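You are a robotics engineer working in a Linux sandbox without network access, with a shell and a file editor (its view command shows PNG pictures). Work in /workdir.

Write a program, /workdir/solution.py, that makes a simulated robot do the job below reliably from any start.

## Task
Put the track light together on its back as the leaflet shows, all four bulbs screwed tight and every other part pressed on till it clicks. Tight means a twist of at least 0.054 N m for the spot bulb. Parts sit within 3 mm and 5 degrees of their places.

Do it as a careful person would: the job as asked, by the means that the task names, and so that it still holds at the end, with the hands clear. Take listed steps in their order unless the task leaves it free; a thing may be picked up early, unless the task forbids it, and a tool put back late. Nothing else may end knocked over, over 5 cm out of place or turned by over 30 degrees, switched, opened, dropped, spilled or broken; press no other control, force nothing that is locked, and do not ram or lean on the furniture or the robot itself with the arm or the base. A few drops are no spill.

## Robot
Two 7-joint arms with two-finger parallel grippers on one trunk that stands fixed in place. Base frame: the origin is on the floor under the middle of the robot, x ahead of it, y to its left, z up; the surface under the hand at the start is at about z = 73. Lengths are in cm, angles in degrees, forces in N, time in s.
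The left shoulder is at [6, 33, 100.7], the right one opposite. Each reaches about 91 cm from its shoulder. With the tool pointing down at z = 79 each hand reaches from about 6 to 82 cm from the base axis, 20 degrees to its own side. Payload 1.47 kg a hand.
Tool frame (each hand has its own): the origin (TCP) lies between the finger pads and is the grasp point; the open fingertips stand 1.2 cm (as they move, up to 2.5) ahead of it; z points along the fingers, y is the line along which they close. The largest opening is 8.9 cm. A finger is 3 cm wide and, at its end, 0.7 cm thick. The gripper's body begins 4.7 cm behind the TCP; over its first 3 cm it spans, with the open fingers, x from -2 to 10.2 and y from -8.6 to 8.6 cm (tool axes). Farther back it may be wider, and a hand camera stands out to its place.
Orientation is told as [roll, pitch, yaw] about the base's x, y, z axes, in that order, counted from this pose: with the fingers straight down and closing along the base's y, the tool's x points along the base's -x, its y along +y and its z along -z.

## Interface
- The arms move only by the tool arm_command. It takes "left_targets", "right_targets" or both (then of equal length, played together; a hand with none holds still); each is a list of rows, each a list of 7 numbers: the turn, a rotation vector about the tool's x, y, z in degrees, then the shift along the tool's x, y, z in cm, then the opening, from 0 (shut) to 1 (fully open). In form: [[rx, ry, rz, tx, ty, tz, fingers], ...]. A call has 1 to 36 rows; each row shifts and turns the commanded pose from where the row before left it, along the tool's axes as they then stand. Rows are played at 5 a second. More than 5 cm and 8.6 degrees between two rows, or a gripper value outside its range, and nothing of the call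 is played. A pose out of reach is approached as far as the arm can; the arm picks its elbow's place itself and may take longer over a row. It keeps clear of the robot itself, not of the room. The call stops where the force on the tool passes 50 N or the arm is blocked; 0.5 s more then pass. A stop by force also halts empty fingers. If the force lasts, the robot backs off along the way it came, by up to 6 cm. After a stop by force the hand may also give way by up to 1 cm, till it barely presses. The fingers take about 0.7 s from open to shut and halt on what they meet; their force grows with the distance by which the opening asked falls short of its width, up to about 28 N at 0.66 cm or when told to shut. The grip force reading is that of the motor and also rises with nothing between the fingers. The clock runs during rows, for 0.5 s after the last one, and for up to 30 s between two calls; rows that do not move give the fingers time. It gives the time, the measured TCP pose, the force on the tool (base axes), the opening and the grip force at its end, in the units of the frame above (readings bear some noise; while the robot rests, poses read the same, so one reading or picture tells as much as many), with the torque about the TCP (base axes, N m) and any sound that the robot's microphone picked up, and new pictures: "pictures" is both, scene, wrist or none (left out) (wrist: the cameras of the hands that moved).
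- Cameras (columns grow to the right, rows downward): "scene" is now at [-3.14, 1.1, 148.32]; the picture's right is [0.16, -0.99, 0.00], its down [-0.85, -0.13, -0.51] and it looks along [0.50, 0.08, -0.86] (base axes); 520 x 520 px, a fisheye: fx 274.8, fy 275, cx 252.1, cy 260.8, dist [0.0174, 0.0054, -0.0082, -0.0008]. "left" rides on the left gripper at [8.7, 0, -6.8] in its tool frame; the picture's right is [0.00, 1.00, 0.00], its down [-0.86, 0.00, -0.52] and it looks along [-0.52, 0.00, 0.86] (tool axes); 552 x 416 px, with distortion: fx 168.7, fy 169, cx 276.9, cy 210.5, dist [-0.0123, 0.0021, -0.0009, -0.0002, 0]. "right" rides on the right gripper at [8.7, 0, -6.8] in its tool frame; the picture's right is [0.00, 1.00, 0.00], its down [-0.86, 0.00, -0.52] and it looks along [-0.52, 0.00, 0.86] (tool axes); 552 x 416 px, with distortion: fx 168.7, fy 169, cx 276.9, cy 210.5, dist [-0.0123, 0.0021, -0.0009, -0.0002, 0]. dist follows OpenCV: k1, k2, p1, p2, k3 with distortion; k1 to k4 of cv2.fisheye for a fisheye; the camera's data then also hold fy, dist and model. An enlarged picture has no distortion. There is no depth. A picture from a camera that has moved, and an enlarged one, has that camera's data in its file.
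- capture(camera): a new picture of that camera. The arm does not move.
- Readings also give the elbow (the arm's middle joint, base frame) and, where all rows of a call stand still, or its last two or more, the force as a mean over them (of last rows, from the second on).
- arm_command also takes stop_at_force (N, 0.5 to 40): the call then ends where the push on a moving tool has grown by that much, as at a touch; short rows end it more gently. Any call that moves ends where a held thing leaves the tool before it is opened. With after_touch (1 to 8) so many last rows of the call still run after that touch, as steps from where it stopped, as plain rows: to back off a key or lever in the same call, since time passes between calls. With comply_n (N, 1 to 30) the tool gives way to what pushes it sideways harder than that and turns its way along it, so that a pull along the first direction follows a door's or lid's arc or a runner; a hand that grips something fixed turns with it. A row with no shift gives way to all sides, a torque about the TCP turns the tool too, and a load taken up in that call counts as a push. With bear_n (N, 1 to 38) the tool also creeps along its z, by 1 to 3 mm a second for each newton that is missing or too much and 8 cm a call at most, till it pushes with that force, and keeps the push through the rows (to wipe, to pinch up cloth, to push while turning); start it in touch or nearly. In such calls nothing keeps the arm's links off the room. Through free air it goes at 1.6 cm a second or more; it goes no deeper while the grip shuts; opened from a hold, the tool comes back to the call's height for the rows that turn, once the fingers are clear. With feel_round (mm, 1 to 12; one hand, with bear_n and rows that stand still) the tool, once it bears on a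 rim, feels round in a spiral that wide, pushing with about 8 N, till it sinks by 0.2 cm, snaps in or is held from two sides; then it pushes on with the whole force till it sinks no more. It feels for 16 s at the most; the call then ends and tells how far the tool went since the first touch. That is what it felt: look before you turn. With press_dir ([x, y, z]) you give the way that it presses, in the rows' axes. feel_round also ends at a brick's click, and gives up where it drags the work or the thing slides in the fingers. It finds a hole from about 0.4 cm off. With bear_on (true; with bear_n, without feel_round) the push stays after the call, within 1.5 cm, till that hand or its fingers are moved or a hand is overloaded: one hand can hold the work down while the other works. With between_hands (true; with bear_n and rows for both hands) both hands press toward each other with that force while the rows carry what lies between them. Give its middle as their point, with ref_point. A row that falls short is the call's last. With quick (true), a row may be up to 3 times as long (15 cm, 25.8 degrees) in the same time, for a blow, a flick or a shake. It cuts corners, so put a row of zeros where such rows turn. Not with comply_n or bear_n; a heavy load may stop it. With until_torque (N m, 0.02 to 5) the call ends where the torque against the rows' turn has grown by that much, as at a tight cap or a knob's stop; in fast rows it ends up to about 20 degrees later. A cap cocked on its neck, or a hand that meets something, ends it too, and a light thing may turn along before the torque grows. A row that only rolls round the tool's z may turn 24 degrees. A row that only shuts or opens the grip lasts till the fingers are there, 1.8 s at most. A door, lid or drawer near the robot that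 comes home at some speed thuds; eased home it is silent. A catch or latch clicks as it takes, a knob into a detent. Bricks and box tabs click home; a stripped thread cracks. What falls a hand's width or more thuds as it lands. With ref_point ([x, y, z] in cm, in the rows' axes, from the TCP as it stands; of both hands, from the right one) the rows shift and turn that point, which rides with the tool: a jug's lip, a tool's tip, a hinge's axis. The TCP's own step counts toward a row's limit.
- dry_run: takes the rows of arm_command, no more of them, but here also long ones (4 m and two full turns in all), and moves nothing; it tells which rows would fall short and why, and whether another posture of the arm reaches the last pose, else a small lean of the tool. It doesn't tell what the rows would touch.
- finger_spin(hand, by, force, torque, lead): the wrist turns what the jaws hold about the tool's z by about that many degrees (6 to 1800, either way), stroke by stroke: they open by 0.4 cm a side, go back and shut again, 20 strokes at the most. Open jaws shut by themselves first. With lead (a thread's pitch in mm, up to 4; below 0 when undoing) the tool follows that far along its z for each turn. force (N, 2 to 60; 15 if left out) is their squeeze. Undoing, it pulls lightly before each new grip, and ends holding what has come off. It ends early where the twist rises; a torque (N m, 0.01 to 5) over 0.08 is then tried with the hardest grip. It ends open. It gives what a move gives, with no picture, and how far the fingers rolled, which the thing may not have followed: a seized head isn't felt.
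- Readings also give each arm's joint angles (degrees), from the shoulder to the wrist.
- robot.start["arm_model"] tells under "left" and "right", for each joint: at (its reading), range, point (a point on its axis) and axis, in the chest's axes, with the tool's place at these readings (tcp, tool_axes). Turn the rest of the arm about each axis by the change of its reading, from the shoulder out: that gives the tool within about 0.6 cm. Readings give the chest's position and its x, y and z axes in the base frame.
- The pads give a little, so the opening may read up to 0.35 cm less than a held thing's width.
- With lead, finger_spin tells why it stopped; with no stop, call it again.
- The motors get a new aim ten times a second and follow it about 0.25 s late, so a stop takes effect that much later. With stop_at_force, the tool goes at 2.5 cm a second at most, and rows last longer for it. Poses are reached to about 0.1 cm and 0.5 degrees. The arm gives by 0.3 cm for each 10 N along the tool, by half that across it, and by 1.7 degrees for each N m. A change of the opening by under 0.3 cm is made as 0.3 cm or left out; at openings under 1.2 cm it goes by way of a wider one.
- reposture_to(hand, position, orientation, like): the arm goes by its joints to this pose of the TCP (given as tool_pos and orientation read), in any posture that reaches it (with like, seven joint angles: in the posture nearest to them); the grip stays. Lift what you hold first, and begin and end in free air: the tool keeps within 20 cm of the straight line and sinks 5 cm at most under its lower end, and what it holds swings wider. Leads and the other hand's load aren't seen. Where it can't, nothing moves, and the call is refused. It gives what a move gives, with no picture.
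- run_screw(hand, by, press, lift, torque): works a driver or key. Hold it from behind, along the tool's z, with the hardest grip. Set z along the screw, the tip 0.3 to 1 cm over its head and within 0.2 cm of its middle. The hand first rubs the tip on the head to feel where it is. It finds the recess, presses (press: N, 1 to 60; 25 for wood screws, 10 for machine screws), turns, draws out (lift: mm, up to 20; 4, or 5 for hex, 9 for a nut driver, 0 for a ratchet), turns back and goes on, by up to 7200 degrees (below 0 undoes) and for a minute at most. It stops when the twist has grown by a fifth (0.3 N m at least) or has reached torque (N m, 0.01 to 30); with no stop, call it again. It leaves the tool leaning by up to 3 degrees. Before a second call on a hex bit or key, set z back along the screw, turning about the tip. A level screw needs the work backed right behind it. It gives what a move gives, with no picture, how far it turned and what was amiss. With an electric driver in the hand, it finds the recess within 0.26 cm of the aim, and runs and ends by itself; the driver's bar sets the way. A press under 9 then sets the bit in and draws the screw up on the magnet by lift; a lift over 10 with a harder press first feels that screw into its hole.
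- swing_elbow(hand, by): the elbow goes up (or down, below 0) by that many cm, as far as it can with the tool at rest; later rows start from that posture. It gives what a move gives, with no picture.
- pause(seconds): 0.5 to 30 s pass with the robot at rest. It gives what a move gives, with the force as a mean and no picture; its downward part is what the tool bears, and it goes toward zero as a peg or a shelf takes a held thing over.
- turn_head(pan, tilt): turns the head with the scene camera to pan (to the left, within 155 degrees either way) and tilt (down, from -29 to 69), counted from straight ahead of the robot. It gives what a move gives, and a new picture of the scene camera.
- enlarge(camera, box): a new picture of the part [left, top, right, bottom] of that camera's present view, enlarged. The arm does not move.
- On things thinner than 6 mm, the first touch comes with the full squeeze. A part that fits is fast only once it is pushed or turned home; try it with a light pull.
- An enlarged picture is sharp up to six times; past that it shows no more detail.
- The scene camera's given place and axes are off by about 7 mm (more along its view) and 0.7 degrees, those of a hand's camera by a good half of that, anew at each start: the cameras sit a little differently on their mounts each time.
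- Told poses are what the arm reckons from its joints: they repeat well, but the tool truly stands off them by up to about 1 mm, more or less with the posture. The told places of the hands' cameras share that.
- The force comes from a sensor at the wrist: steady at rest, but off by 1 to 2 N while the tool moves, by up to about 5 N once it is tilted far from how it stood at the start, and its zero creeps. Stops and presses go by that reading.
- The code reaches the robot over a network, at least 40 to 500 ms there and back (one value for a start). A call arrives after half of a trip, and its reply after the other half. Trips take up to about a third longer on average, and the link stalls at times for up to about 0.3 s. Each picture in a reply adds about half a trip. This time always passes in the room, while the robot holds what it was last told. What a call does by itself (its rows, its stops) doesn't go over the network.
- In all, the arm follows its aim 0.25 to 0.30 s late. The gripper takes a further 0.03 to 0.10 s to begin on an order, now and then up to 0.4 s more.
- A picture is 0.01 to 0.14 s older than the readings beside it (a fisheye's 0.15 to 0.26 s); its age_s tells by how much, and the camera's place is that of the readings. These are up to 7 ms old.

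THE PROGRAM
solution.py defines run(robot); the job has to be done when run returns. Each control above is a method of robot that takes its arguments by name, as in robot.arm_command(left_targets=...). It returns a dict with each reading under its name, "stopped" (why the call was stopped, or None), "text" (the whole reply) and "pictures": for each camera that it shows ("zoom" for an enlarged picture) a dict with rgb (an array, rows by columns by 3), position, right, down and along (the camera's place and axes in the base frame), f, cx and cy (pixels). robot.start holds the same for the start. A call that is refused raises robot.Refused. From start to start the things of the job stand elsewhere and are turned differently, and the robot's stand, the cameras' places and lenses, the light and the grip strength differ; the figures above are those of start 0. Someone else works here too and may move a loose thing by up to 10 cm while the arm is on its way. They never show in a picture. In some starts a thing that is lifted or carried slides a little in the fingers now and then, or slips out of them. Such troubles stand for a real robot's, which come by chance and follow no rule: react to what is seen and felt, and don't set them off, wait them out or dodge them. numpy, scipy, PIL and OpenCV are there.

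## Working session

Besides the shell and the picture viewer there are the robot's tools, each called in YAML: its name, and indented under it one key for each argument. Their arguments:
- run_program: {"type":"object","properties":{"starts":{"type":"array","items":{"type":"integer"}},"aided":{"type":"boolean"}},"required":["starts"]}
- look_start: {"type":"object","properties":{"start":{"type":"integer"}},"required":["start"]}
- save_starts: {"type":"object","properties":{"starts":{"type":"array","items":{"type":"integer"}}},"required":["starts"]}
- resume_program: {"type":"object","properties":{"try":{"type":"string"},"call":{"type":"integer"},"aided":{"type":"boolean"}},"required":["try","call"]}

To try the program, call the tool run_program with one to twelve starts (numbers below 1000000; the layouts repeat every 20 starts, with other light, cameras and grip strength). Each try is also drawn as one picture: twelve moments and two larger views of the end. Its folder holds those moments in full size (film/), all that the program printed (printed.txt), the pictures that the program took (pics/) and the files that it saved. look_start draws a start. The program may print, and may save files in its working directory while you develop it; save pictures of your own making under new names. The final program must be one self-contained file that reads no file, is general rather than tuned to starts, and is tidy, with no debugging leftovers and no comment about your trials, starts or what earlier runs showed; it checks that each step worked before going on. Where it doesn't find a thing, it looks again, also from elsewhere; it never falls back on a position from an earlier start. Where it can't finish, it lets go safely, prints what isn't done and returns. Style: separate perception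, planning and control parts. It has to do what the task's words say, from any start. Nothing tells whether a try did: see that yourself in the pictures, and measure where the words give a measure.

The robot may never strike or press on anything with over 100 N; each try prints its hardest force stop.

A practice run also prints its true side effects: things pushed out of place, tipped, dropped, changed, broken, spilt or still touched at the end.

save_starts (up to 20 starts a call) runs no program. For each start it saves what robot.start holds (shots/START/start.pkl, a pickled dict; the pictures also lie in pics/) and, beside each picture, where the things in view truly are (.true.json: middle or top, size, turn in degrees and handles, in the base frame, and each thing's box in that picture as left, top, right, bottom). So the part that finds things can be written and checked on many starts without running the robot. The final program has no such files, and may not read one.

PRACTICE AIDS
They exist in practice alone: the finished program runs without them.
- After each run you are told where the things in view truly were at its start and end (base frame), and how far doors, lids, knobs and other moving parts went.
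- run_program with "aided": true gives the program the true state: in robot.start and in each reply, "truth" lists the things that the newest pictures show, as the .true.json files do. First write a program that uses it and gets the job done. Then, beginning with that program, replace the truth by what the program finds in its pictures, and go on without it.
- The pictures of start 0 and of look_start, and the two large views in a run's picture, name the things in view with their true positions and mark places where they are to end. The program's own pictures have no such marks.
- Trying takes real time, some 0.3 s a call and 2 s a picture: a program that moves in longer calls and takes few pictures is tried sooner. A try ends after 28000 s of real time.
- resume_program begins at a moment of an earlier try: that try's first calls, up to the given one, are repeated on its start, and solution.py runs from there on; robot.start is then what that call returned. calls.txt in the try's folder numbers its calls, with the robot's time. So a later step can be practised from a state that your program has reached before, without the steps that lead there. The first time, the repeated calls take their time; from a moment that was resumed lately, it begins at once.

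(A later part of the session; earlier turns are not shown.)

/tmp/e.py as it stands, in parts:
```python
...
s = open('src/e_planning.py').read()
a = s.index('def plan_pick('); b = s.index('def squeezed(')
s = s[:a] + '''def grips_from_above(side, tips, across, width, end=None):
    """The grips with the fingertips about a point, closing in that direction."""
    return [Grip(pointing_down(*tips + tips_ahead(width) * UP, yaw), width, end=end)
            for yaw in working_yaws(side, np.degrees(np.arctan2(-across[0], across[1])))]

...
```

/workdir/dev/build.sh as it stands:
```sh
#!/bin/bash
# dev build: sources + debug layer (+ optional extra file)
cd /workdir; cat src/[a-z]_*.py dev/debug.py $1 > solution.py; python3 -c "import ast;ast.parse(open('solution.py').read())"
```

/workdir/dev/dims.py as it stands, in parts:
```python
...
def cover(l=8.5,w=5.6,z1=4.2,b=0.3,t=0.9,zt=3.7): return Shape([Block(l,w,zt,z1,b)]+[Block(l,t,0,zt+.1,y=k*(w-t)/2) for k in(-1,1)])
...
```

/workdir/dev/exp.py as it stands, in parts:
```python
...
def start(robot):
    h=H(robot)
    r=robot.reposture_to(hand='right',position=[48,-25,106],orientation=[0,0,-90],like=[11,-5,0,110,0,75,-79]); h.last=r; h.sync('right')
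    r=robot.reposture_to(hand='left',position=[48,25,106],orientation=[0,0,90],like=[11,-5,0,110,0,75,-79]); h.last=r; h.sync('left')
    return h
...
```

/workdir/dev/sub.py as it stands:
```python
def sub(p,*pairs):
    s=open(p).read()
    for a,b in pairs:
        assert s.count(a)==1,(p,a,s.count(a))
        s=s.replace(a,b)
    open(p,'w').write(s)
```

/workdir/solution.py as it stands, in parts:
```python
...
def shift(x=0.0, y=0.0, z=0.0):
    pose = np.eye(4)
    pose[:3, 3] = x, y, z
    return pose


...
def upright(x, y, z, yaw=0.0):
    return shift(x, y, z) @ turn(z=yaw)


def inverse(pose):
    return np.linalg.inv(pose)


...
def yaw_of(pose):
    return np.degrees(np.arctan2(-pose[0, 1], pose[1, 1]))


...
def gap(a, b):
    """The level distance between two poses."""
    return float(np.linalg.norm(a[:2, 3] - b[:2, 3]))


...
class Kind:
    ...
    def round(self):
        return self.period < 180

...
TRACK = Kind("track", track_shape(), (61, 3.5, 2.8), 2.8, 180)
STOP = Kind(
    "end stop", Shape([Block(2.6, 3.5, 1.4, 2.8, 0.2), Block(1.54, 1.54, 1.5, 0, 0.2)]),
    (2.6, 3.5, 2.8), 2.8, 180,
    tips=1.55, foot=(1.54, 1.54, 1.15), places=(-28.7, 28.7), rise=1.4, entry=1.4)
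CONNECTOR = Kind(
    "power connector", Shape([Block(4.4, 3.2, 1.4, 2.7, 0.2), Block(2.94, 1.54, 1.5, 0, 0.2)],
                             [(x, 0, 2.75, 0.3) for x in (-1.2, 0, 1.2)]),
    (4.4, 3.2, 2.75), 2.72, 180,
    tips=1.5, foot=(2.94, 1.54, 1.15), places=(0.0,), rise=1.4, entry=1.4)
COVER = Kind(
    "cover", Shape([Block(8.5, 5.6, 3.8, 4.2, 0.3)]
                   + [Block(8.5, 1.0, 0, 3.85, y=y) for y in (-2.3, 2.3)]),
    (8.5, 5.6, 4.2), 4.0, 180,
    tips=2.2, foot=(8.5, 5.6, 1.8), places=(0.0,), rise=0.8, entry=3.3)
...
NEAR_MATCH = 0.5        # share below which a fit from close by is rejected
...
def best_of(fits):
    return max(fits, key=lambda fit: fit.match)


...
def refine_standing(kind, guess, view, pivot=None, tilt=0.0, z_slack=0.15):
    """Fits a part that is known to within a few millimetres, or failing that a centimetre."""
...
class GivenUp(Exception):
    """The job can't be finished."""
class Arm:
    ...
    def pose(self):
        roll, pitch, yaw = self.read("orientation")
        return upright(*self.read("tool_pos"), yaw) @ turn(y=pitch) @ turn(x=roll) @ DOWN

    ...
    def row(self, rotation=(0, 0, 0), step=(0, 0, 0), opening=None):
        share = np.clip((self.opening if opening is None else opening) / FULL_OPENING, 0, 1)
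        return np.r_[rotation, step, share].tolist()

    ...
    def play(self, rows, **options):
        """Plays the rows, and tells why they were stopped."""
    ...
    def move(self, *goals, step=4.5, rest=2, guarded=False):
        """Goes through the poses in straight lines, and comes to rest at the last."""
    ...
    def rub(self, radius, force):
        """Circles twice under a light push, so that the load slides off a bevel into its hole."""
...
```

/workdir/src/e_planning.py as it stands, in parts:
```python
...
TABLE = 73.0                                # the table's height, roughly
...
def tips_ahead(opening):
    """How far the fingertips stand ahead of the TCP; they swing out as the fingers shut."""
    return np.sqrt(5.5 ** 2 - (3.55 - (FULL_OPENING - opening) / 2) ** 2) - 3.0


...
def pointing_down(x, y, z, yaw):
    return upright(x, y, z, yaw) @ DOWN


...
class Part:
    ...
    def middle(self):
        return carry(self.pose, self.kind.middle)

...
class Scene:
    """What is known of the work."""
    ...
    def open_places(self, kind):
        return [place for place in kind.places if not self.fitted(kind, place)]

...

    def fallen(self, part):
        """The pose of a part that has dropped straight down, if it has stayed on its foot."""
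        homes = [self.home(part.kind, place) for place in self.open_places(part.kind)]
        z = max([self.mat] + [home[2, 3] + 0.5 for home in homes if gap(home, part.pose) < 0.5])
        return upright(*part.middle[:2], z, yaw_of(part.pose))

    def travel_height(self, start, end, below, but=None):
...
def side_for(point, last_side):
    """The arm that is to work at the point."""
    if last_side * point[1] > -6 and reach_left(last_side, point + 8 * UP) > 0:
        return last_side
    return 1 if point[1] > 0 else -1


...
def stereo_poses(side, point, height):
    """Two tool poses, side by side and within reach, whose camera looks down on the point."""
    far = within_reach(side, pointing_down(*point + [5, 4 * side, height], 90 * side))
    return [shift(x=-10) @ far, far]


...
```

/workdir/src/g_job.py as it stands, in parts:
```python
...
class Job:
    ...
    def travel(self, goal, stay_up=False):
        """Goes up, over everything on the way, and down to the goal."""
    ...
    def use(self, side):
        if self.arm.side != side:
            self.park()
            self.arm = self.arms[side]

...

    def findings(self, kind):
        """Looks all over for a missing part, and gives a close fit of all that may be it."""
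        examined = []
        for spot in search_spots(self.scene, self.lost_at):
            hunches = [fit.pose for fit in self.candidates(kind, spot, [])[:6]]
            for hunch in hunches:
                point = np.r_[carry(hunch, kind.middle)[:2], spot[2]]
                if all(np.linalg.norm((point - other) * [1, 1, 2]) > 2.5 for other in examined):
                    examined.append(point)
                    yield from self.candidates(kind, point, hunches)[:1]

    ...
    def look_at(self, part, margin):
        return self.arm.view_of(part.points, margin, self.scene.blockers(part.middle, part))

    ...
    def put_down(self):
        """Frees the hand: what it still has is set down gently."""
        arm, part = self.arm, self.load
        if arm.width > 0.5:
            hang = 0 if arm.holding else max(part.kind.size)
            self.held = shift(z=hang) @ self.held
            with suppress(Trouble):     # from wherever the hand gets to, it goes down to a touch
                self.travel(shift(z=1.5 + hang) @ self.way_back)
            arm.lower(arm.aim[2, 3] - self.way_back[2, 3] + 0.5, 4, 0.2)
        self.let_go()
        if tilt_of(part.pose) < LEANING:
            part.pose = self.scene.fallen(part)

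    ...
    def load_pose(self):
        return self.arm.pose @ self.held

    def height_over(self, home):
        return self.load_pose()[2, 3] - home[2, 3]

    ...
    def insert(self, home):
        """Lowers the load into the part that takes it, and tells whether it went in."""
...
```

View /workdir/runs/035_start109/film.png

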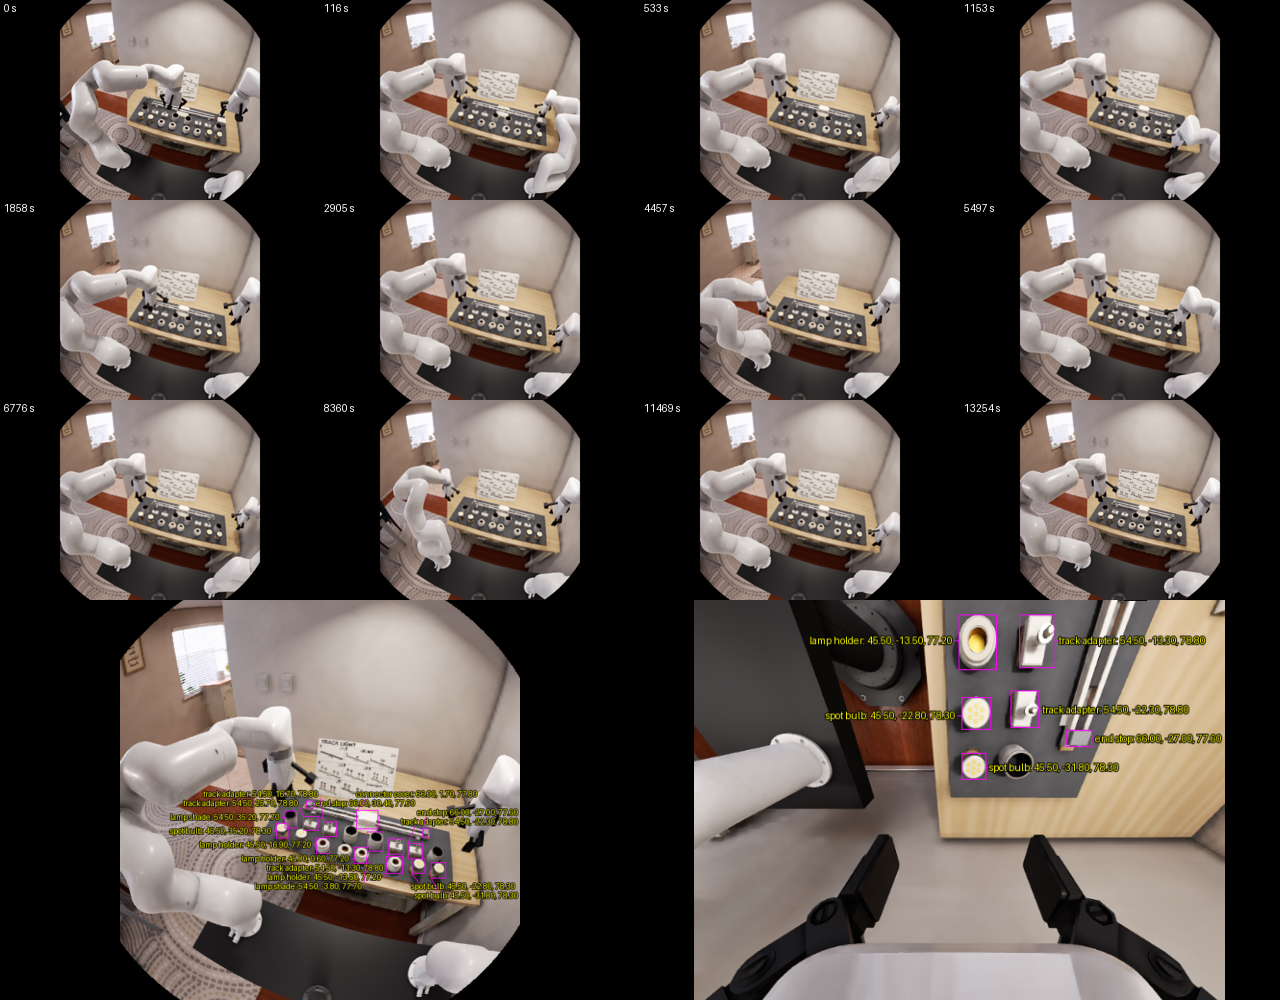

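View /workdir/runs/035_start110/film.png

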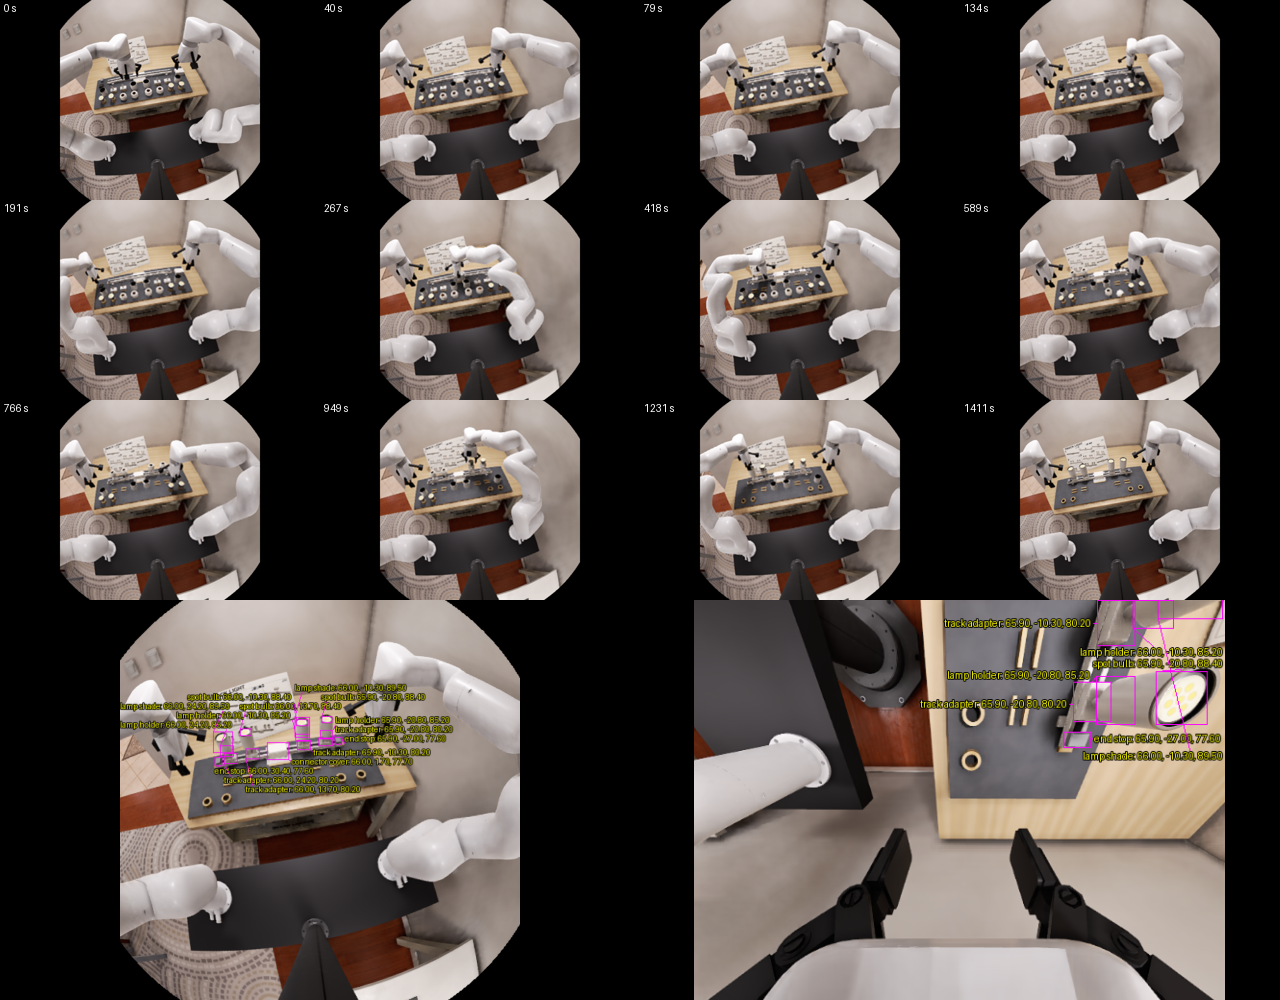

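```bash
cd /workdir && cat dev/x_74.py && cat dev/debug.py && cat dev/sub.py && ls runs/035_start109/pics | sed -n 60,110p | tr '\n' ' '
```

```text
# ---- dev: resume of 031_start74 with the right stop already on
LEAFLET_ORDER = (STOP, CONNECTOR)
_survey = Job.survey
def _sv(job):
    a = job.arms[1]; a.move(shift(-8, 0, 12) @ a.aim)
    _survey(job); sc = job.scene
    sc.parts = [p for p in sc.parts if p.kind is not STOP]
    sc.parts += [Part(STOP, sc.home(STOP, -28.7), -28.7), Part(STOP, upright(70.8, 39.2, sc.mat, 90))]
    sc.laid_out += [Part(STOP, upright(70.8, y, sc.mat, 90)) for y in (39.2, -35.8)]
Job.survey = _sv
_run2 = run
class _R:
    def __init__(s, r):
        s.r = r; s.start = dict(r.pause(seconds=0.5))
        s.start['pictures'] = {n: r.capture(camera=n)['pictures'][n] for n in ('left', 'right')}
    def __getattr__(s, n): return getattr(s.r, n)
def run(robot): _run2(_R(robot))


# ---- dev only ----
import time as _time, traceback as _tb, pickle as _pk
_S = dict(t=0, n=0, f=None, rec=[], last=None, ev=[])
def _fmt(v):
    if isinstance(v, Fit): return _fmt(v.pose) + ' m=%.2f' % v.match
    if isinstance(v, np.ndarray) and v.shape == (4, 4):
        r = rotation_vector(v @ DOWN if v[2, 2] < -0.5 else v)
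        w = v @ DOWN if v[2, 2] < -0.5 else v
        return '<%.2f %.2f %.2f y%.1f t%.1f,%.1f>' % (*v[:3, 3], yaw_of(v), *np.degrees(np.arcsin(np.clip(w[:2, 2], -1, 1))))
    if isinstance(v, np.ndarray): return '[' + ' '.join('%.2f' % x for x in v.ravel()) + ']'
    if isinstance(v, (float, np.floating)): return '%.2f' % v
    return str(v).replace('\n', ' | ')
def log(*a):
    _S['f'].write('%6.1f #%d ' % (_S['t'], _S['n']) + ' '.join(map(_fmt, a)) + '\n'); _S['f'].flush()
class _Proxy:
    def __init__(s, r): s.r = r; s.start = r.start; s.Refused = r.Refused
    def __getattr__(s, name):
        def call(**k):
            rep = getattr(s.r, name)(**k); _S['n'] += 1; _S['t'] = rep.get('t', _S['t'])
            for p in rep.get('pictures', {}).values(): p['n'] = _S['n']
            if name not in ('enlarge', 'capture', 'dry_run'):
                h = k.get('hand') or ('left' if 'left_targets' in k else 'right')
                extra = [l for l in rep['text'].split('\n') if not (l.startswith(('left_', 'right_', 't:', 'chest', 'head', 'stops so')) or 'joints allow' in l)]
                opts = {a: b for a, b in k.items() if 'targets' not in a and a not in ('hand', 'like', 'position', 'orientation')}
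                log('   .', h[0], name[:4], len(k.get(h + '_targets', [])), opts or '', rep[h + '_tool_pos'], rep[h + '_orientation'], 'F', rep[h + '_force'], 'T', rep[h + '_wrist_torque'], 'w', rep[h + '_gripper_width'], 'q', [int(x) for x in rep[h + '_joint angles']], *extra)
                for l in extra:
                    if ('left the tool' in l and k.get(h+'_targets',[[1]])[0][-1]==0) or 'blocked' in l or ('heard' in l and 'snap' not in l): _S['ev'].append('%.0f:%s' % (_S['t'], l[-60:] if 'heard' in l else l[14:55]))
            return rep
        return call
def _wrap(name):
    f = globals()[name]
    def g(kind, a, b, *r, **k):
        out = f(kind, a, b, *r, **k)
        vs = a if isinstance(a, list) else [b]
        _S['rec'].append(dict(fn=name, kind=kind.name, guess=None if isinstance(a, list) else a, args=(b,) + r if isinstance(a, list) else r, kw=k, views=[(v.picture.get('n'), inverse(v.told) @ v.pose, [p for s, p in v.blockers]) for v in vs], out=[(o.pose, o.match) for o in (out if isinstance(out, list) else [out])]))
        return out
    globals()[name] = g
for _n in ('find_upright', 'refine_standing', 'refine_held', 'find_anyhow', 'find_again'): _wrap(_n)
_rf = refine_freely
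def refine_freely(kind, guess, *views):
    out = _rf(kind, guess, *views)
    import sys
    if sys._getframe(1).f_code.co_name in ('straddle', 'measure_offered'):
        log('   refine_freely', kind, guess, '->', out, 'chg', carry(out.pose, kind.middle) - carry(guess, kind.middle), rotation_vector(out.pose @ inverse(guess)), 'each', [_rf(kind, guess, v).match for v in views])
        _S['rec'].append(dict(fn='refine_freely', kind=kind.name, guess=guess, args=(), kw={}, views=[(v.picture.get('n'), inverse(v.told) @ v.pose, [p for s, p in v.blockers]) for v in views], out=[(out.pose, out.match)]))
    return out
_fmt0 = _fmt
def _fmt(v):
    if isinstance(v, Part): return v.kind.name + _fmt0(v.pose)
    if isinstance(v, Kind): return v.name
    if isinstance(v, View): return 'view'
    if isinstance(v, Grip): return 'grip' + _fmt0(v.tool) + ' %.2f/%.2f' % (v.width, v.opening)
    if isinstance(v, (list, tuple)): return '(' + ' '.join(map(_fmt, v)) + ')'
    return _fmt0(v)
def _trace(cls, name, enter=False, extra=None):
    f = getattr(cls, name)
    def g(s, *a, **k):
        if enter: log(enter, name, *a)
        out = f(s, *a, **k)
        if not enter: log('<', name, *a, '->', out, *(extra(s, *a) if extra else ()))
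        return out
    setattr(cls, name, g)
def _tracef(name, extra=None):
    f = globals()[name]
    def g(*a, **k):
        out = f(*a, **k); log('  ', name, a[0], '->', out, *(extra(out, *a) if extra else ())); return out
    globals()[name] = g
_tracef('find_upright'); _tracef('find_again')
_fa = find_anyhow
def find_anyhow(kind, views, point, tiles, hunches):
    out = _fa(kind, views, point, tiles, hunches); log('   find_anyhow', kind, point, tiles, '->', [(carry(f.pose, kind.middle), f.pose[:3, 2], f.match) for f in out[:5]]); return out
for _n in ('refine_standing', 'refine_held'): _tracef(_n, lambda o, k, g, *r: ('chg', o.pose[:3, 3] - g[:3, 3]))
_trace(Job, 'install', '====='); _trace(Job, 'search', '>>>'); _trace(Job, 'put_down', '>>>'); _trace(Job, 'pick_up', '>>>'); _trace(Job, 'pass_over', '>>>'); _trace(Job, 'part_hands', '>>>')
_trace(Job, 'sight', extra=lambda s, *a: (s.arm.mount[:3, 3], rotation_vector(s.arm.mount)))
_trace(Job, 'insert', extra=lambda s, h: (s.load_pose()[:3, 3] - h[:3, 3], s.arm.clicked))
_trace(Job, 'inspect', extra=lambda s, p, h: (p.pose[:3, 3] - h[:3, 3],))
for _n in ('press_home', 'screw_home', 'straddle'): _trace(Job, _n)
_trace(Job, 'survey', extra=lambda s: (s.scene.mat, s.scene.track, len(s.scene.parts)))
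_trace(Arm, 'tighten')
_run = run
def run(robot):
    import builtins
    _S.update(t=0, n=0, f=open('log.txt', 'w'), rec=[], ev=[]); c = _time.process_time()
    def pr(*a):
        log('PRINT', *a)
        if 'toppled' not in str(a): builtins.print('%.0f' % _S['t'], *a)
    globals()['print'] = pr
    try: _run(_Proxy(robot))
    except Exception: pr(_tb.format_exc()[-900:])
    _pk.dump(_S['rec'], open('rec.pkl', 'wb'))
    builtins.print('cpu %.0f' % (_time.process_time() - c), _S['ev'])
_asm = Job.assemble
def _assemble(s, kind):
    try: _asm(s, kind)
    except (Trouble, GivenUp): raise
    except Exception: print(_tb.format_exc()[-900:]); raise
Job.assemble = _assemble
def sub(p,*pairs):
    s=open(p).read()
    for a,b in pairs:
        assert s.count(a)==1,(p,a,s.count(a))
        s=s.replace(a,b)
    open(p,'w').write(s)
081_zoom.png 082_zoom.json 082_zoom.png 094_zoom.json 094_zoom.png 1000_zoom.json 1000_zoom.png 1002_zoom.json 1002_zoom.png 1004_zoom.json 1004_zoom.png 1006_zoom.json 1006_zoom.png 1008_zoom.json 1008_zoom.png 100_zoom.json 100_zoom.png 1010_zoom.json 1010_zoom.png 1012_zoom.json 1012_zoom.png 1014_zoom.json 1014_zoom.png 1016_zoom.json 1016_zoom.png 1018_zoom.json 1018_zoom.png 1020_zoom.json 1020_zoom.png 1022_zoom.json 1022_zoom.png 1024_zoom.json 1024_zoom.png 1026_zoom.json 1026_zoom.png 1028_zoom.json 1028_zoom.png 1030_zoom.json 1030_zoom.png 1032_zoom.json 1032_zoom.png 1034_zoom.json 1034_zoom.png 1036_zoom.json 1036_zoom.png 1038_zoom.json 1038_zoom.png 1041_zoom.json 1041_zoom.png 1043_zoom.json 1043_zoom.png 
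```

```bash
cd /workdir && python3 - <<'E'
import sys; sys.path.insert(0,'dev')
from sub import sub
sub('src/e_planning.py', ('''    def fallen(self, part):
        """The pose of a part that has dropped straight down, if it has stayed on its foot."""
        homes = [self.home(part.kind, place) for place in self.open_places(part.kind)]
        z = max([self.mat] + [home[2, 3] + 0.5 for home in homes if gap(home, part.pose) < 0.5])
        return upright(*part.middle[:2], z, yaw_of(part.pose))
''','''    def homes_near(self, kind, pose, within):
        """The homes of the open places that lie within that level distance of the pose."""
        homes = [self.home(kind, place) for place in self.open_places(kind)]
        return [home for home in homes if gap(home, pose) < within]

    def has_entered(self, kind, pose):
        """Whether a part at the pose has come down on the part that takes it."""
        return any(pose[2, 3] - home[2, 3] < kind.entry + 0.5
                   for home in self.homes_near(kind, pose, 0.5))

    def fallen(self, part):
        """The pose of a part that has dropped straight down, if it has stayed on its foot."""
        homes = self.homes_near(part.kind, part.pose, 0.5)
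        z = max([self.mat] + [home[2, 3] + 0.5 for home in homes])
        return upright(*part.middle[:2], z, yaw_of(part.pose))
'''))
sub('src/g_job.py', ('''        """Frees the hand: what it still has is set down gently."""
        arm, part = self.arm, self.load
        if arm.width > 0.5:
''','''        """Frees the hand: what it has is set down gently, unless it slipped onto its place."""
        arm, part = self.arm, self.load
        if not arm.holding:
            arm.play([arm.row()] * 4)       # the fingers take a moment to shut on nothing
        stays = not arm.holding and self.scene.has_entered(part.kind, self.load_pose())
        if arm.width > 0.5 and not stays:
'''), ('''    def findings(self, kind):
        """Looks all over for a missing part, and gives a close fit of all that may be it."""
        examined = []
''','''    def left_on_place(self, kind):
        """Gives a fit of a part that sits on the open place where it was lost, if it does."""
        for home in self.scene.homes_near(kind, shift(*self.lost_at), 2):
            part = Part(kind, home)
            self.use(side_for(part.middle, self.arm.side))
            self.travel(stereo_poses(self.arm.side, part.middle, 10)[1], stay_up=True)
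            view = self.look_at(part, kind.entry)
            fit = best_of(refine_standing(kind, shift(z=up) @ home, view, z_slack=0.5)
                          for up in (0.3, kind.entry))
            if fit.match > NEAR_MATCH:
                yield fit

    def findings(self, kind):
        """Looks all over for a missing part, and gives a close fit of all that may be it."""
        yield from self.left_on_place(kind)
        examined = []
'''))
E
cat > dev/x_109.py <<'E'

# ---- dev: resume of 035_start109 at the slip of the cover
import time as _tm
LEAFLET_ORDER = (COVER,)
_survey = Job.survey
def _fit_up(sc):
    sc.parts = [p for p in sc.parts if p.kind not in (STOP, CONNECTOR, COVER)]
    for k in STOP, CONNECTOR:
        for pl in k.places: sc.parts.append(Part(k, sc.home(k, pl), pl))
def _sv(job):
    sc = job.scene; a = job.arm
    sc.mat = 74.8; sc.track = Part(TRACK, upright(*a.pose[:2, 3], 74.8, 90)); _fit_up(sc)
    home = sc.home(COVER, 0.0); cover = Part(COVER, home); sc.parts.append(cover)
    a.opening = 0; a.gripped = a.width
    tool0 = pointing_down(*home[:2, 3], home[2, 3] + COVER.tips + tips_ahead(5.6), yaw_of(a.pose))
    job.load, job.held, job.way_back = cover, inverse(tool0) @ home, shift(-2.5, -38.3, -0.8) @ tool0
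    print('TEST over %.2f width %.2f' % (job.height_over(home), a.width))
    try: a.rub(0.22, 4)
    except Trouble as t: print('TEST', t)
    print('TEST after rub: over %.2f width %.2f holding' % (job.height_over(home), a.width), a.holding)
    if a.holding: a.gripped = 9
    job.put_down(); off = cover.pose[:3, 3] - home[:3, 3]
    print('TEST left at', off.round(2))
    a.move(shift(-8, -8, 12) @ a.aim)
    job.scene = sc = Scene(mat=TABLE); _survey(job); _fit_up(sc)
    home = sc.home(COVER, 0.0)
    job.lost_at = home[:3, 3]
    print('TEST on place:', [(f.pose[:3, 3].round(2), round(f.match, 2)) for f in job.left_on_place(COVER)], 'home', home[:3, 3].round(2))
    sc.parts.append(Part(COVER, shift(*off) @ home))
Job.survey = _sv
_run2 = run
class _R:
    def __init__(s, r):
        s.r = r; s.t0 = _tm.time(); print('TEST start:', r.start['text'][-900:]); s.start = dict(r.start)
        s.start['pictures'] = {n: r.capture(camera=n)['pictures'][n] for n in ('left', 'right')}
        s.Refused = r.Refused; s.over = False
    def __getattr__(s, n):
        f = getattr(s.r, n)
        def g(**k):
            if s.over: raise GivenUp('test guard')
            rep = f(**k); s.over = rep.get('t', 0) > 620 or _tm.time() - s.t0 > 700
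            return rep
        return g
def run(robot): _run2(_R(robot))
E
dev/build.sh dev/x_109.py && python3 -c "import solution"
```

```text
(no output)
```

resume_program:
  try: "035_start109"
  call: 134

```text
start 109: the program ran to its end; ended at 621 s after 183 calls; force stops 0; side effects: none; picture: runs/036_start109/film.png
truly, at the start (base frame, cm): end stop middle [70.8, 39.2, 76.2], turned -90.0 degrees; track adapter middle [54.5, 25.7, 78.8], turned -90.0 degrees; track adapter middle [54.5, -13.3, 78.8], turned -90.0 degrees; track adapter middle [54.5, -22.3, 78.8], turned -90.0 degrees; end stop middle [70.8, -35.8, 76.2], turned -90.0 degrees; lamp holder middle [45.5, 16.9, 77.2], turned -90.0 degrees; lamp holder middle [45.5, -4.1, 77.2], turned -90.0 degrees; power connector middle [63.0, 39.2, 76.2], turned -90.0 degrees; lamp holder middle [45.5, -13.5, 77.2], turned -90.0 degrees; spot bulb middle [45.5, 35.2, 78.3], turned -90.0 degrees; connector cover middle [63.5, -36.6, 76.9], turned -90.0 degrees; spot bulb middle [45.5, -22.8, 78.3], turned -90.0 degrees; spot bulb middle [45.5, -31.8, 78.3], turned -90.0 degrees; lamp shade middle [54.5, 35.2, 77.7], turned -90.0 degrees; track adapter middle [54.5, 16.7, 78.8], turned -90.0 degrees; lamp shade middle [54.5, -3.8, 77.7], turned -90.0 degrees
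truly, at the end (base frame, cm): end stop middle [66.2, 30.3, 77.6], turned -90.0 degrees; track adapter middle [54.5, 25.7, 78.8], turned -90.0 degrees; track adapter middle [54.5, -13.3, 78.8], turned -90.0 degrees; track adapter middle [54.5, -22.3, 78.8], turned -90.0 degrees; end stop middle [65.9, -27.1, 77.6], turned -90.0 degrees; lamp holder middle [45.5, 16.9, 77.2], turned -90.0 degrees; lamp holder middle [45.5, -4.1, 77.2], turned -90.0 degrees; lamp holder middle [45.5, -13.5, 77.2], turned -90.0 degrees; spot bulb middle [45.5, 35.2, 78.3], turned -90.0 degrees; connector cover middle [66.1, 1.6, 77.7], turned -90.0 degrees; spot bulb middle [45.5, -22.8, 78.3], turned -90.0 degrees; spot bulb middle [45.5, -31.8, 78.3], turned -90.0 degrees; lamp shade middle [54.5, 35.2, 77.7], turned -90.0 degrees; track adapter middle [54.5, 16.7, 78.8], turned -90.0 degrees; lamp shade middle [54.5, -3.8, 77.7], turned -90.0 degrees; lamp shade middle [54.5, -31.8, 77.7], turned -90.0 degrees
TEST start: t: 259.0
left_tool_pos: [43.15, 30.1, 105.0]
left_orientation: [0.1, -0.1, 90.0]
left_force: [1.0, -0.2, -0.3]
left_wrist_torque: [0.04, 0.16, 0.0]
left_gripper_width: 4.81
left_grip_force: 0.1
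left_joint angles: [8.7, -20.7, -3.5, 123.8, -1.4, 76.9, -84.3]
left_elbow: [0.72, 34.08, 129.99]
right_tool_pos: [66.01, 1.3, 82.67]
right_orientation: [-0.7, 3.4, -90.2]
right_force: [0.1, 0.0, 0.2]
right_wrist_torque: [0.0, 0.05, 0.01]
right_gripper_width: 2.07
right_grip_force: 3.3
right_joint angles: [26.6, 53.3, 3.8, 60.7, 0.3, 65.0, -61.1]
right_elbow: [29.68, -20.81, 114.01]
right joints allow a turn about the tool's z of: [250.0, -130.0]
chest position: [-0.02, 0.01, 100.69]
chest axes: [[1.0, 0.0, 0.0], [0.0, 1.0, 0.0], [0.0, 0.0, 1.0]]
head pan, tilt: [19.2, 44.1]
stopped in row 1 (right hand): the held thing left the tool; the commanded pose is now the measured one
0 TEST over 2.72 width 2.07
263 TEST it slipped in the fingers
263 TEST after rub: over 2.51 width 0.00 holding False
268 TEST left at [-0.06  0.11  0.5 ]
383 TEST on place: [(array([66.02,  1.59, 75.66]), 0.69)] home [65.88  1.66 76.06]
389 cover: it isn't where it was
483 cover: the power connector isn't seen where it should be
541 cover: the power connector isn't seen where it should be
600 cover: the power connector isn't seen where it should be
621 Given up: test guard
621  self.load is None else 3.5)
    ~~~~~~~~^^^^^^^^^^^^^^^^^^^^^^^^^^^^^^^^^^^^^^^^^^^^^^
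  File "solution.py", line 1313, in move
    stopped = self.play(rows + [self.row()] * rest, **{"stop_at_force": 10} if guarded else {})
  File "solution.py", line 1296, in play
    stopped = self.call(self.robot.arm_command, **options,
                        **{f"{self.name}_targets": rows[first:first + self.MOST_ROWS]})
  File "solution.py", line 1249, in call
    self.reply = self.ask(control, **arguments)
                 ~~~~~~~~^^^^^^^^^^^^^^^^^^^^^^
  File "solution.py", line 1240, in ask
    reply = control(**arguments)
  File "solution.py", line 1928, in call
    rep = getattr(s.r, name)(**k); _S['n'] += 1; _S['t'] = rep.get('t', _S['t'])
  File "solution.py", line 2046, in g
    if s.over: raise GivenUp('test guard')
               ^^^^^^^^^^^^^^^^^^^^^^^^^^^
<run_path>.GivenUp: test guard

cpu 77 []
```

```bash
cd /workdir && cp dev/bak/final_035.py solution.py; d=$(ls -d runs/036* | head -1); head -30 $d/log.txt | cut -c1-330; echo ...; grep -v '   \. ' $d/log.txt | tail -32 | cut -c1-220; grep -c snap $d/log.txt
```

```text
   0.0 #0 PRINT TEST over 2.72 width 2.07
 263.3 #1    . r arm_ 15 {'bear_n': 4, 'press_dir': [-0.05930637357596162, 0.01219549681152163, 0.998165328946457]} (65.97 1.28 82.46) (-0.60 3.30 -90.20) F (-0.90 -0.70 3.80) T (-0.03 0.05 0.00) w 0.00 q (26 53 3 61 0 64 -61)
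 263.3 #1 PRINT TEST it slipped in the fingers
 263.3 #1 PRINT TEST after rub: over 2.51 width 0.00 holding False
 263.3 #1 >>> put_down
 264.9 #2    . r arm_ 4  (65.97 1.28 82.47) (-0.60 3.40 -90.20) F (-0.90 -0.50 3.30) T (-0.04 0.04 0.00) w 0.00 q (26 53 3 61 0 64 -61)
 266.4 #3    . r arm_ 3  (66.00 1.29 82.55) (-0.40 3.30 -90.20) F (-1.20 -1.00 4.40) T (-0.05 0.02 -0.01) w 1.59 q (26 53 3 61 0 64 -60)
 268.2 #4    . r arm_ 5  (66.02 1.27 86.74) (-0.20 0.00 -90.20) F (-0.20 -0.20 0.30) T (0.05 -0.02 0.00) w 1.59 q (28 53 2 54 -2 73 -59)
 268.2 #4 PRINT TEST left at [-0.06 0.11 0.50]
 270.3 #5    . r arm_ 7  (58.02 -6.73 98.77) (-0.20 0.00 -90.20) F (0.30 -0.60 0.30) T (0.10 0.05 0.00) w 1.59 q (24 21 3 85 -1 73 -62)
 272.9 #6    . r repo 0  (43.06 -29.97 105.01) (0.00 0.00 -90.10) F (0.30 0.20 0.10) T (-0.02 0.06 0.01) w 1.59 q (6 -20 -1 124 0 76 -84)
 273.9 #7    . l repo 0  (42.95 30.03 105.01) (0.10 -0.10 90.00) F (1.10 0.30 -0.80) T (-0.03 0.17 0.00) w 4.81 q (6 -21 -1 124 0 76 -84)
 276.3 #8    . r arm_ 8  (56.96 -17.91 101.96) (0.00 0.00 -90.00) F (0.20 -0.30 0.30) T (0.05 0.04 0.01) w 1.59 q (11 10 5 95 -1 74 -72)
 278.9 #10    . r arm_ 8  (57.05 -36.04 102.04) (0.00 0.00 -90.10) F (0.00 0.20 0.20) T (-0.01 0.01 0.01) w 1.59 q (0 6 -2 100 0 73 -93)
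 278.9 #11    find_upright bulb -> (<45.32 -23.04 74.27 y29.3 t0.0,-0.0> m=0.56)
 278.9 #11    find_upright bulb -> (<45.39 -22.95 74.44 y29.2 t0.0,-0.0> m=0.60)
 278.9 #11    find_upright bulb -> (<45.88 -22.30 75.59 y29.7 t-0.0,-0.0> m=0.45)
 278.9 #11    find_upright bulb -> (<44.30 -32.19 72.03 y29.3 t-0.0,-0.0> m=0.55)
 278.9 #11    find_upright bulb -> (<45.60 -22.73 74.98 y29.8 t0.0,0.0> m=0.64)
 278.9 #11    find_upright bulb -> (<45.66 -31.68 75.20 y29.7 t-0.0,-0.0> m=0.51)
 283.8 #12    . r arm_ 7  (45.56 -25.79 101.10) (0.00 0.00 -90.10) F (0.20 -0.70 0.70) T (0.13 0.04 0.01) w 1.59 q (5 -14 4 124 1 69 -80)
 283.8 #13    find_upright bulb -> (<45.61 -22.76 75.05 y29.9 t0.0,0.0> m=0.92)
 286.4 #14    . r arm_ 6  (45.65 -29.70 90.13) (0.00 0.10 -89.60) F (-0.10 -0.20 0.40) T (0.05 -0.01 0.01) w 1.59 q (3 -8 0 138 0 50 -86)
 286.4 #15    find_upright bulb -> (<45.61 -22.74 75.03 y30.0 t0.0,-0.0> m=0.94)
 289.1 #16    . r arm_ 6  (48.98 -24.67 91.50) (-19.90 -0.30 -90.00) F (-0.10 -0.10 0.90) T (0.03 -0.06 0.00) w 1.59 q (6 12 3 108 2 78 -81)
 289.1 #17    find_upright bulb -> (<45.66 -22.69 74.97 y29.9 t0.0,0.0> m=0.82)
 293.7 #18    . r arm_ 12  (43.46 -23.51 90.02) (-0.20 -0.10 -159.80) F (-0.10 -0.40 0.70) T (0.07 0.00 0.00) w 1.59 q (7 -10 6 140 1 50 -7)
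 293.7 #19    find_upright bulb -> (<45.67 -22.67 74.85 y29.9 t0.0,0.0> m=0.88)
 297.5 #20    . r arm_ 12  (42.12 -24.86 91.35) (19.90 0.00 -90.40) F (0.70 -0.70 -0.20) T (0.11 0.10 0.03) w 1.59 q (16 -27 -2 159 -12 29 -65)
 297.5 #21    find_upright bulb -> (<45.53 -22.90 74.84 y29.9 t-0.0,0.0> m=0.81)
...
 477.9 #119    refine_standing cover -> <66.00 1.55 75.56 y90.0 t0.0,-0.2> m=0.82 chg [0.00 -0.00 0.02]
 477.9 #119 < straddle cover<66.00 1.55 75.56 y90.0 t0.0,-0.2> grip<66.00 1.55 79.90 y-90.0 t0.0,0.0> 5.60/7.20 -> True
 483.4 #122    refine_held cover -> <66.06 -1.79 84.26 y90.1 t0.2,-0.1> m=0.70 chg [0.03 0.01 0.00]
 483.4 #123    refine_standing power connector -> <66.12 1.36 76.67 y90.1 t-0.0,-0.0> m=0.39 chg [0.10 -0.34 0.10]
 483.4 #123 PRINT cover: the power connector isn't seen where it should be
 483.4 #123 >>> put_down
 509.4 #137    find_upright track -> (<66.07 1.61 74.82 y89.9 t0.0,0.0> m=0.65)
 509.4 #137 ===== install cover<66.04 1.53 76.48 y90.0 t0.0,0.0> 0.00
 528.0 #140    find_upright cover -> (<65.72 -0.15 76.47 y-0.1 t-0.0,-0.0> m=0.34)
 528.0 #140    refine_standing cover -> <65.81 1.32 76.42 y89.8 t-0.0,0.0> m=0.40 chg [-0.22 -0.20 -0.05]
 528.0 #140    refine_standing cover -> <65.65 -0.10 76.34 y-0.2 t-0.0,-0.0> m=0.38 chg [-0.07 0.05 -0.13]
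 528.0 #140    find_again cover -> <65.81 1.32 76.42 y89.8 t-0.0,0.0> m=0.40
 534.1 #143    refine_standing cover -> <65.66 1.13 76.52 y89.8 t-0.0,0.0> m=0.43 chg [-0.15 -0.19 0.09]
 534.1 #143 < straddle cover<65.81 1.32 76.42 y89.8 t-0.0,0.0> grip<65.81 1.32 80.78 y89.8 t0.0,0.0> 5.60/7.20 -> True
 541.1 #146    refine_held cover -> <66.16 5.53 83.33 y89.7 t0.2,0.1> m=0.66 chg [-0.02 0.35 -0.89]
 541.1 #147    refine_standing power connector -> <65.71 2.05 76.15 y89.8 t-0.0,0.0> m=0.37 chg [-0.50 0.40 0.01]
 541.1 #147 PRINT cover: the power connector isn't seen where it should be
 541.1 #147 >>> put_down
 569.1 #161    find_upright track -> (<65.97 1.64 74.89 y89.5 t0.0,-0.0> m=0.63)
 569.1 #161 ===== install cover<65.94 1.68 76.04 y89.4 t0.0,0.0> 0.00
 588.6 #164    find_upright cover -> (<66.10 2.19 76.06 y89.6 t-0.0,0.0> m=0.35)
 588.6 #164    refine_standing cover -> <65.96 1.55 75.57 y89.6 t0.0,-0.0> m=0.79 chg [0.02 -0.14 -0.47]
 588.6 #164    refine_standing cover -> <65.96 1.55 75.57 y89.6 t0.0,-0.0> m=0.78 chg [-0.14 -0.64 -0.49]
 588.6 #164    find_again cover -> <65.96 1.55 75.57 y89.6 t0.0,-0.0> m=0.79
 594.0 #167    refine_standing cover -> <65.95 1.55 75.57 y89.6 t0.0,-0.0> m=0.78 chg [-0.01 0.01 -0.00]
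 594.0 #167 < straddle cover<65.95 1.55 75.57 y89.6 t0.0,-0.0> grip<65.96 1.55 79.93 y-90.4 t0.0,0.0> 5.60/7.20 -> True
 599.5 #170    refine_held cover -> <66.09 -1.81 84.29 y89.7 t-0.1,-0.2> m=0.72 chg [0.03 0.01 -0.00]
 599.5 #171    refine_standing power connector -> <66.01 1.12 76.16 y89.7 t-0.0,0.0> m=0.39 chg [-0.11 -0.55 -0.01]
 599.5 #171 PRINT cover: the power connector isn't seen where it should be
 599.5 #171 >>> put_down
 620.7 #181 PRINT Given up: test guard
 620.7 #181 PRINT  self.load is None else 3.5) |     ~~~~~~~~^^^^^^^^^^^^^^^^^^^^^^^^^^^^^^^^^^^^^^^^^^^^^^ |   File "solution.py", line 1313, in move |     stopped = self.play(rows + [self.row()] * rest, **{"stop_at_for
1
```

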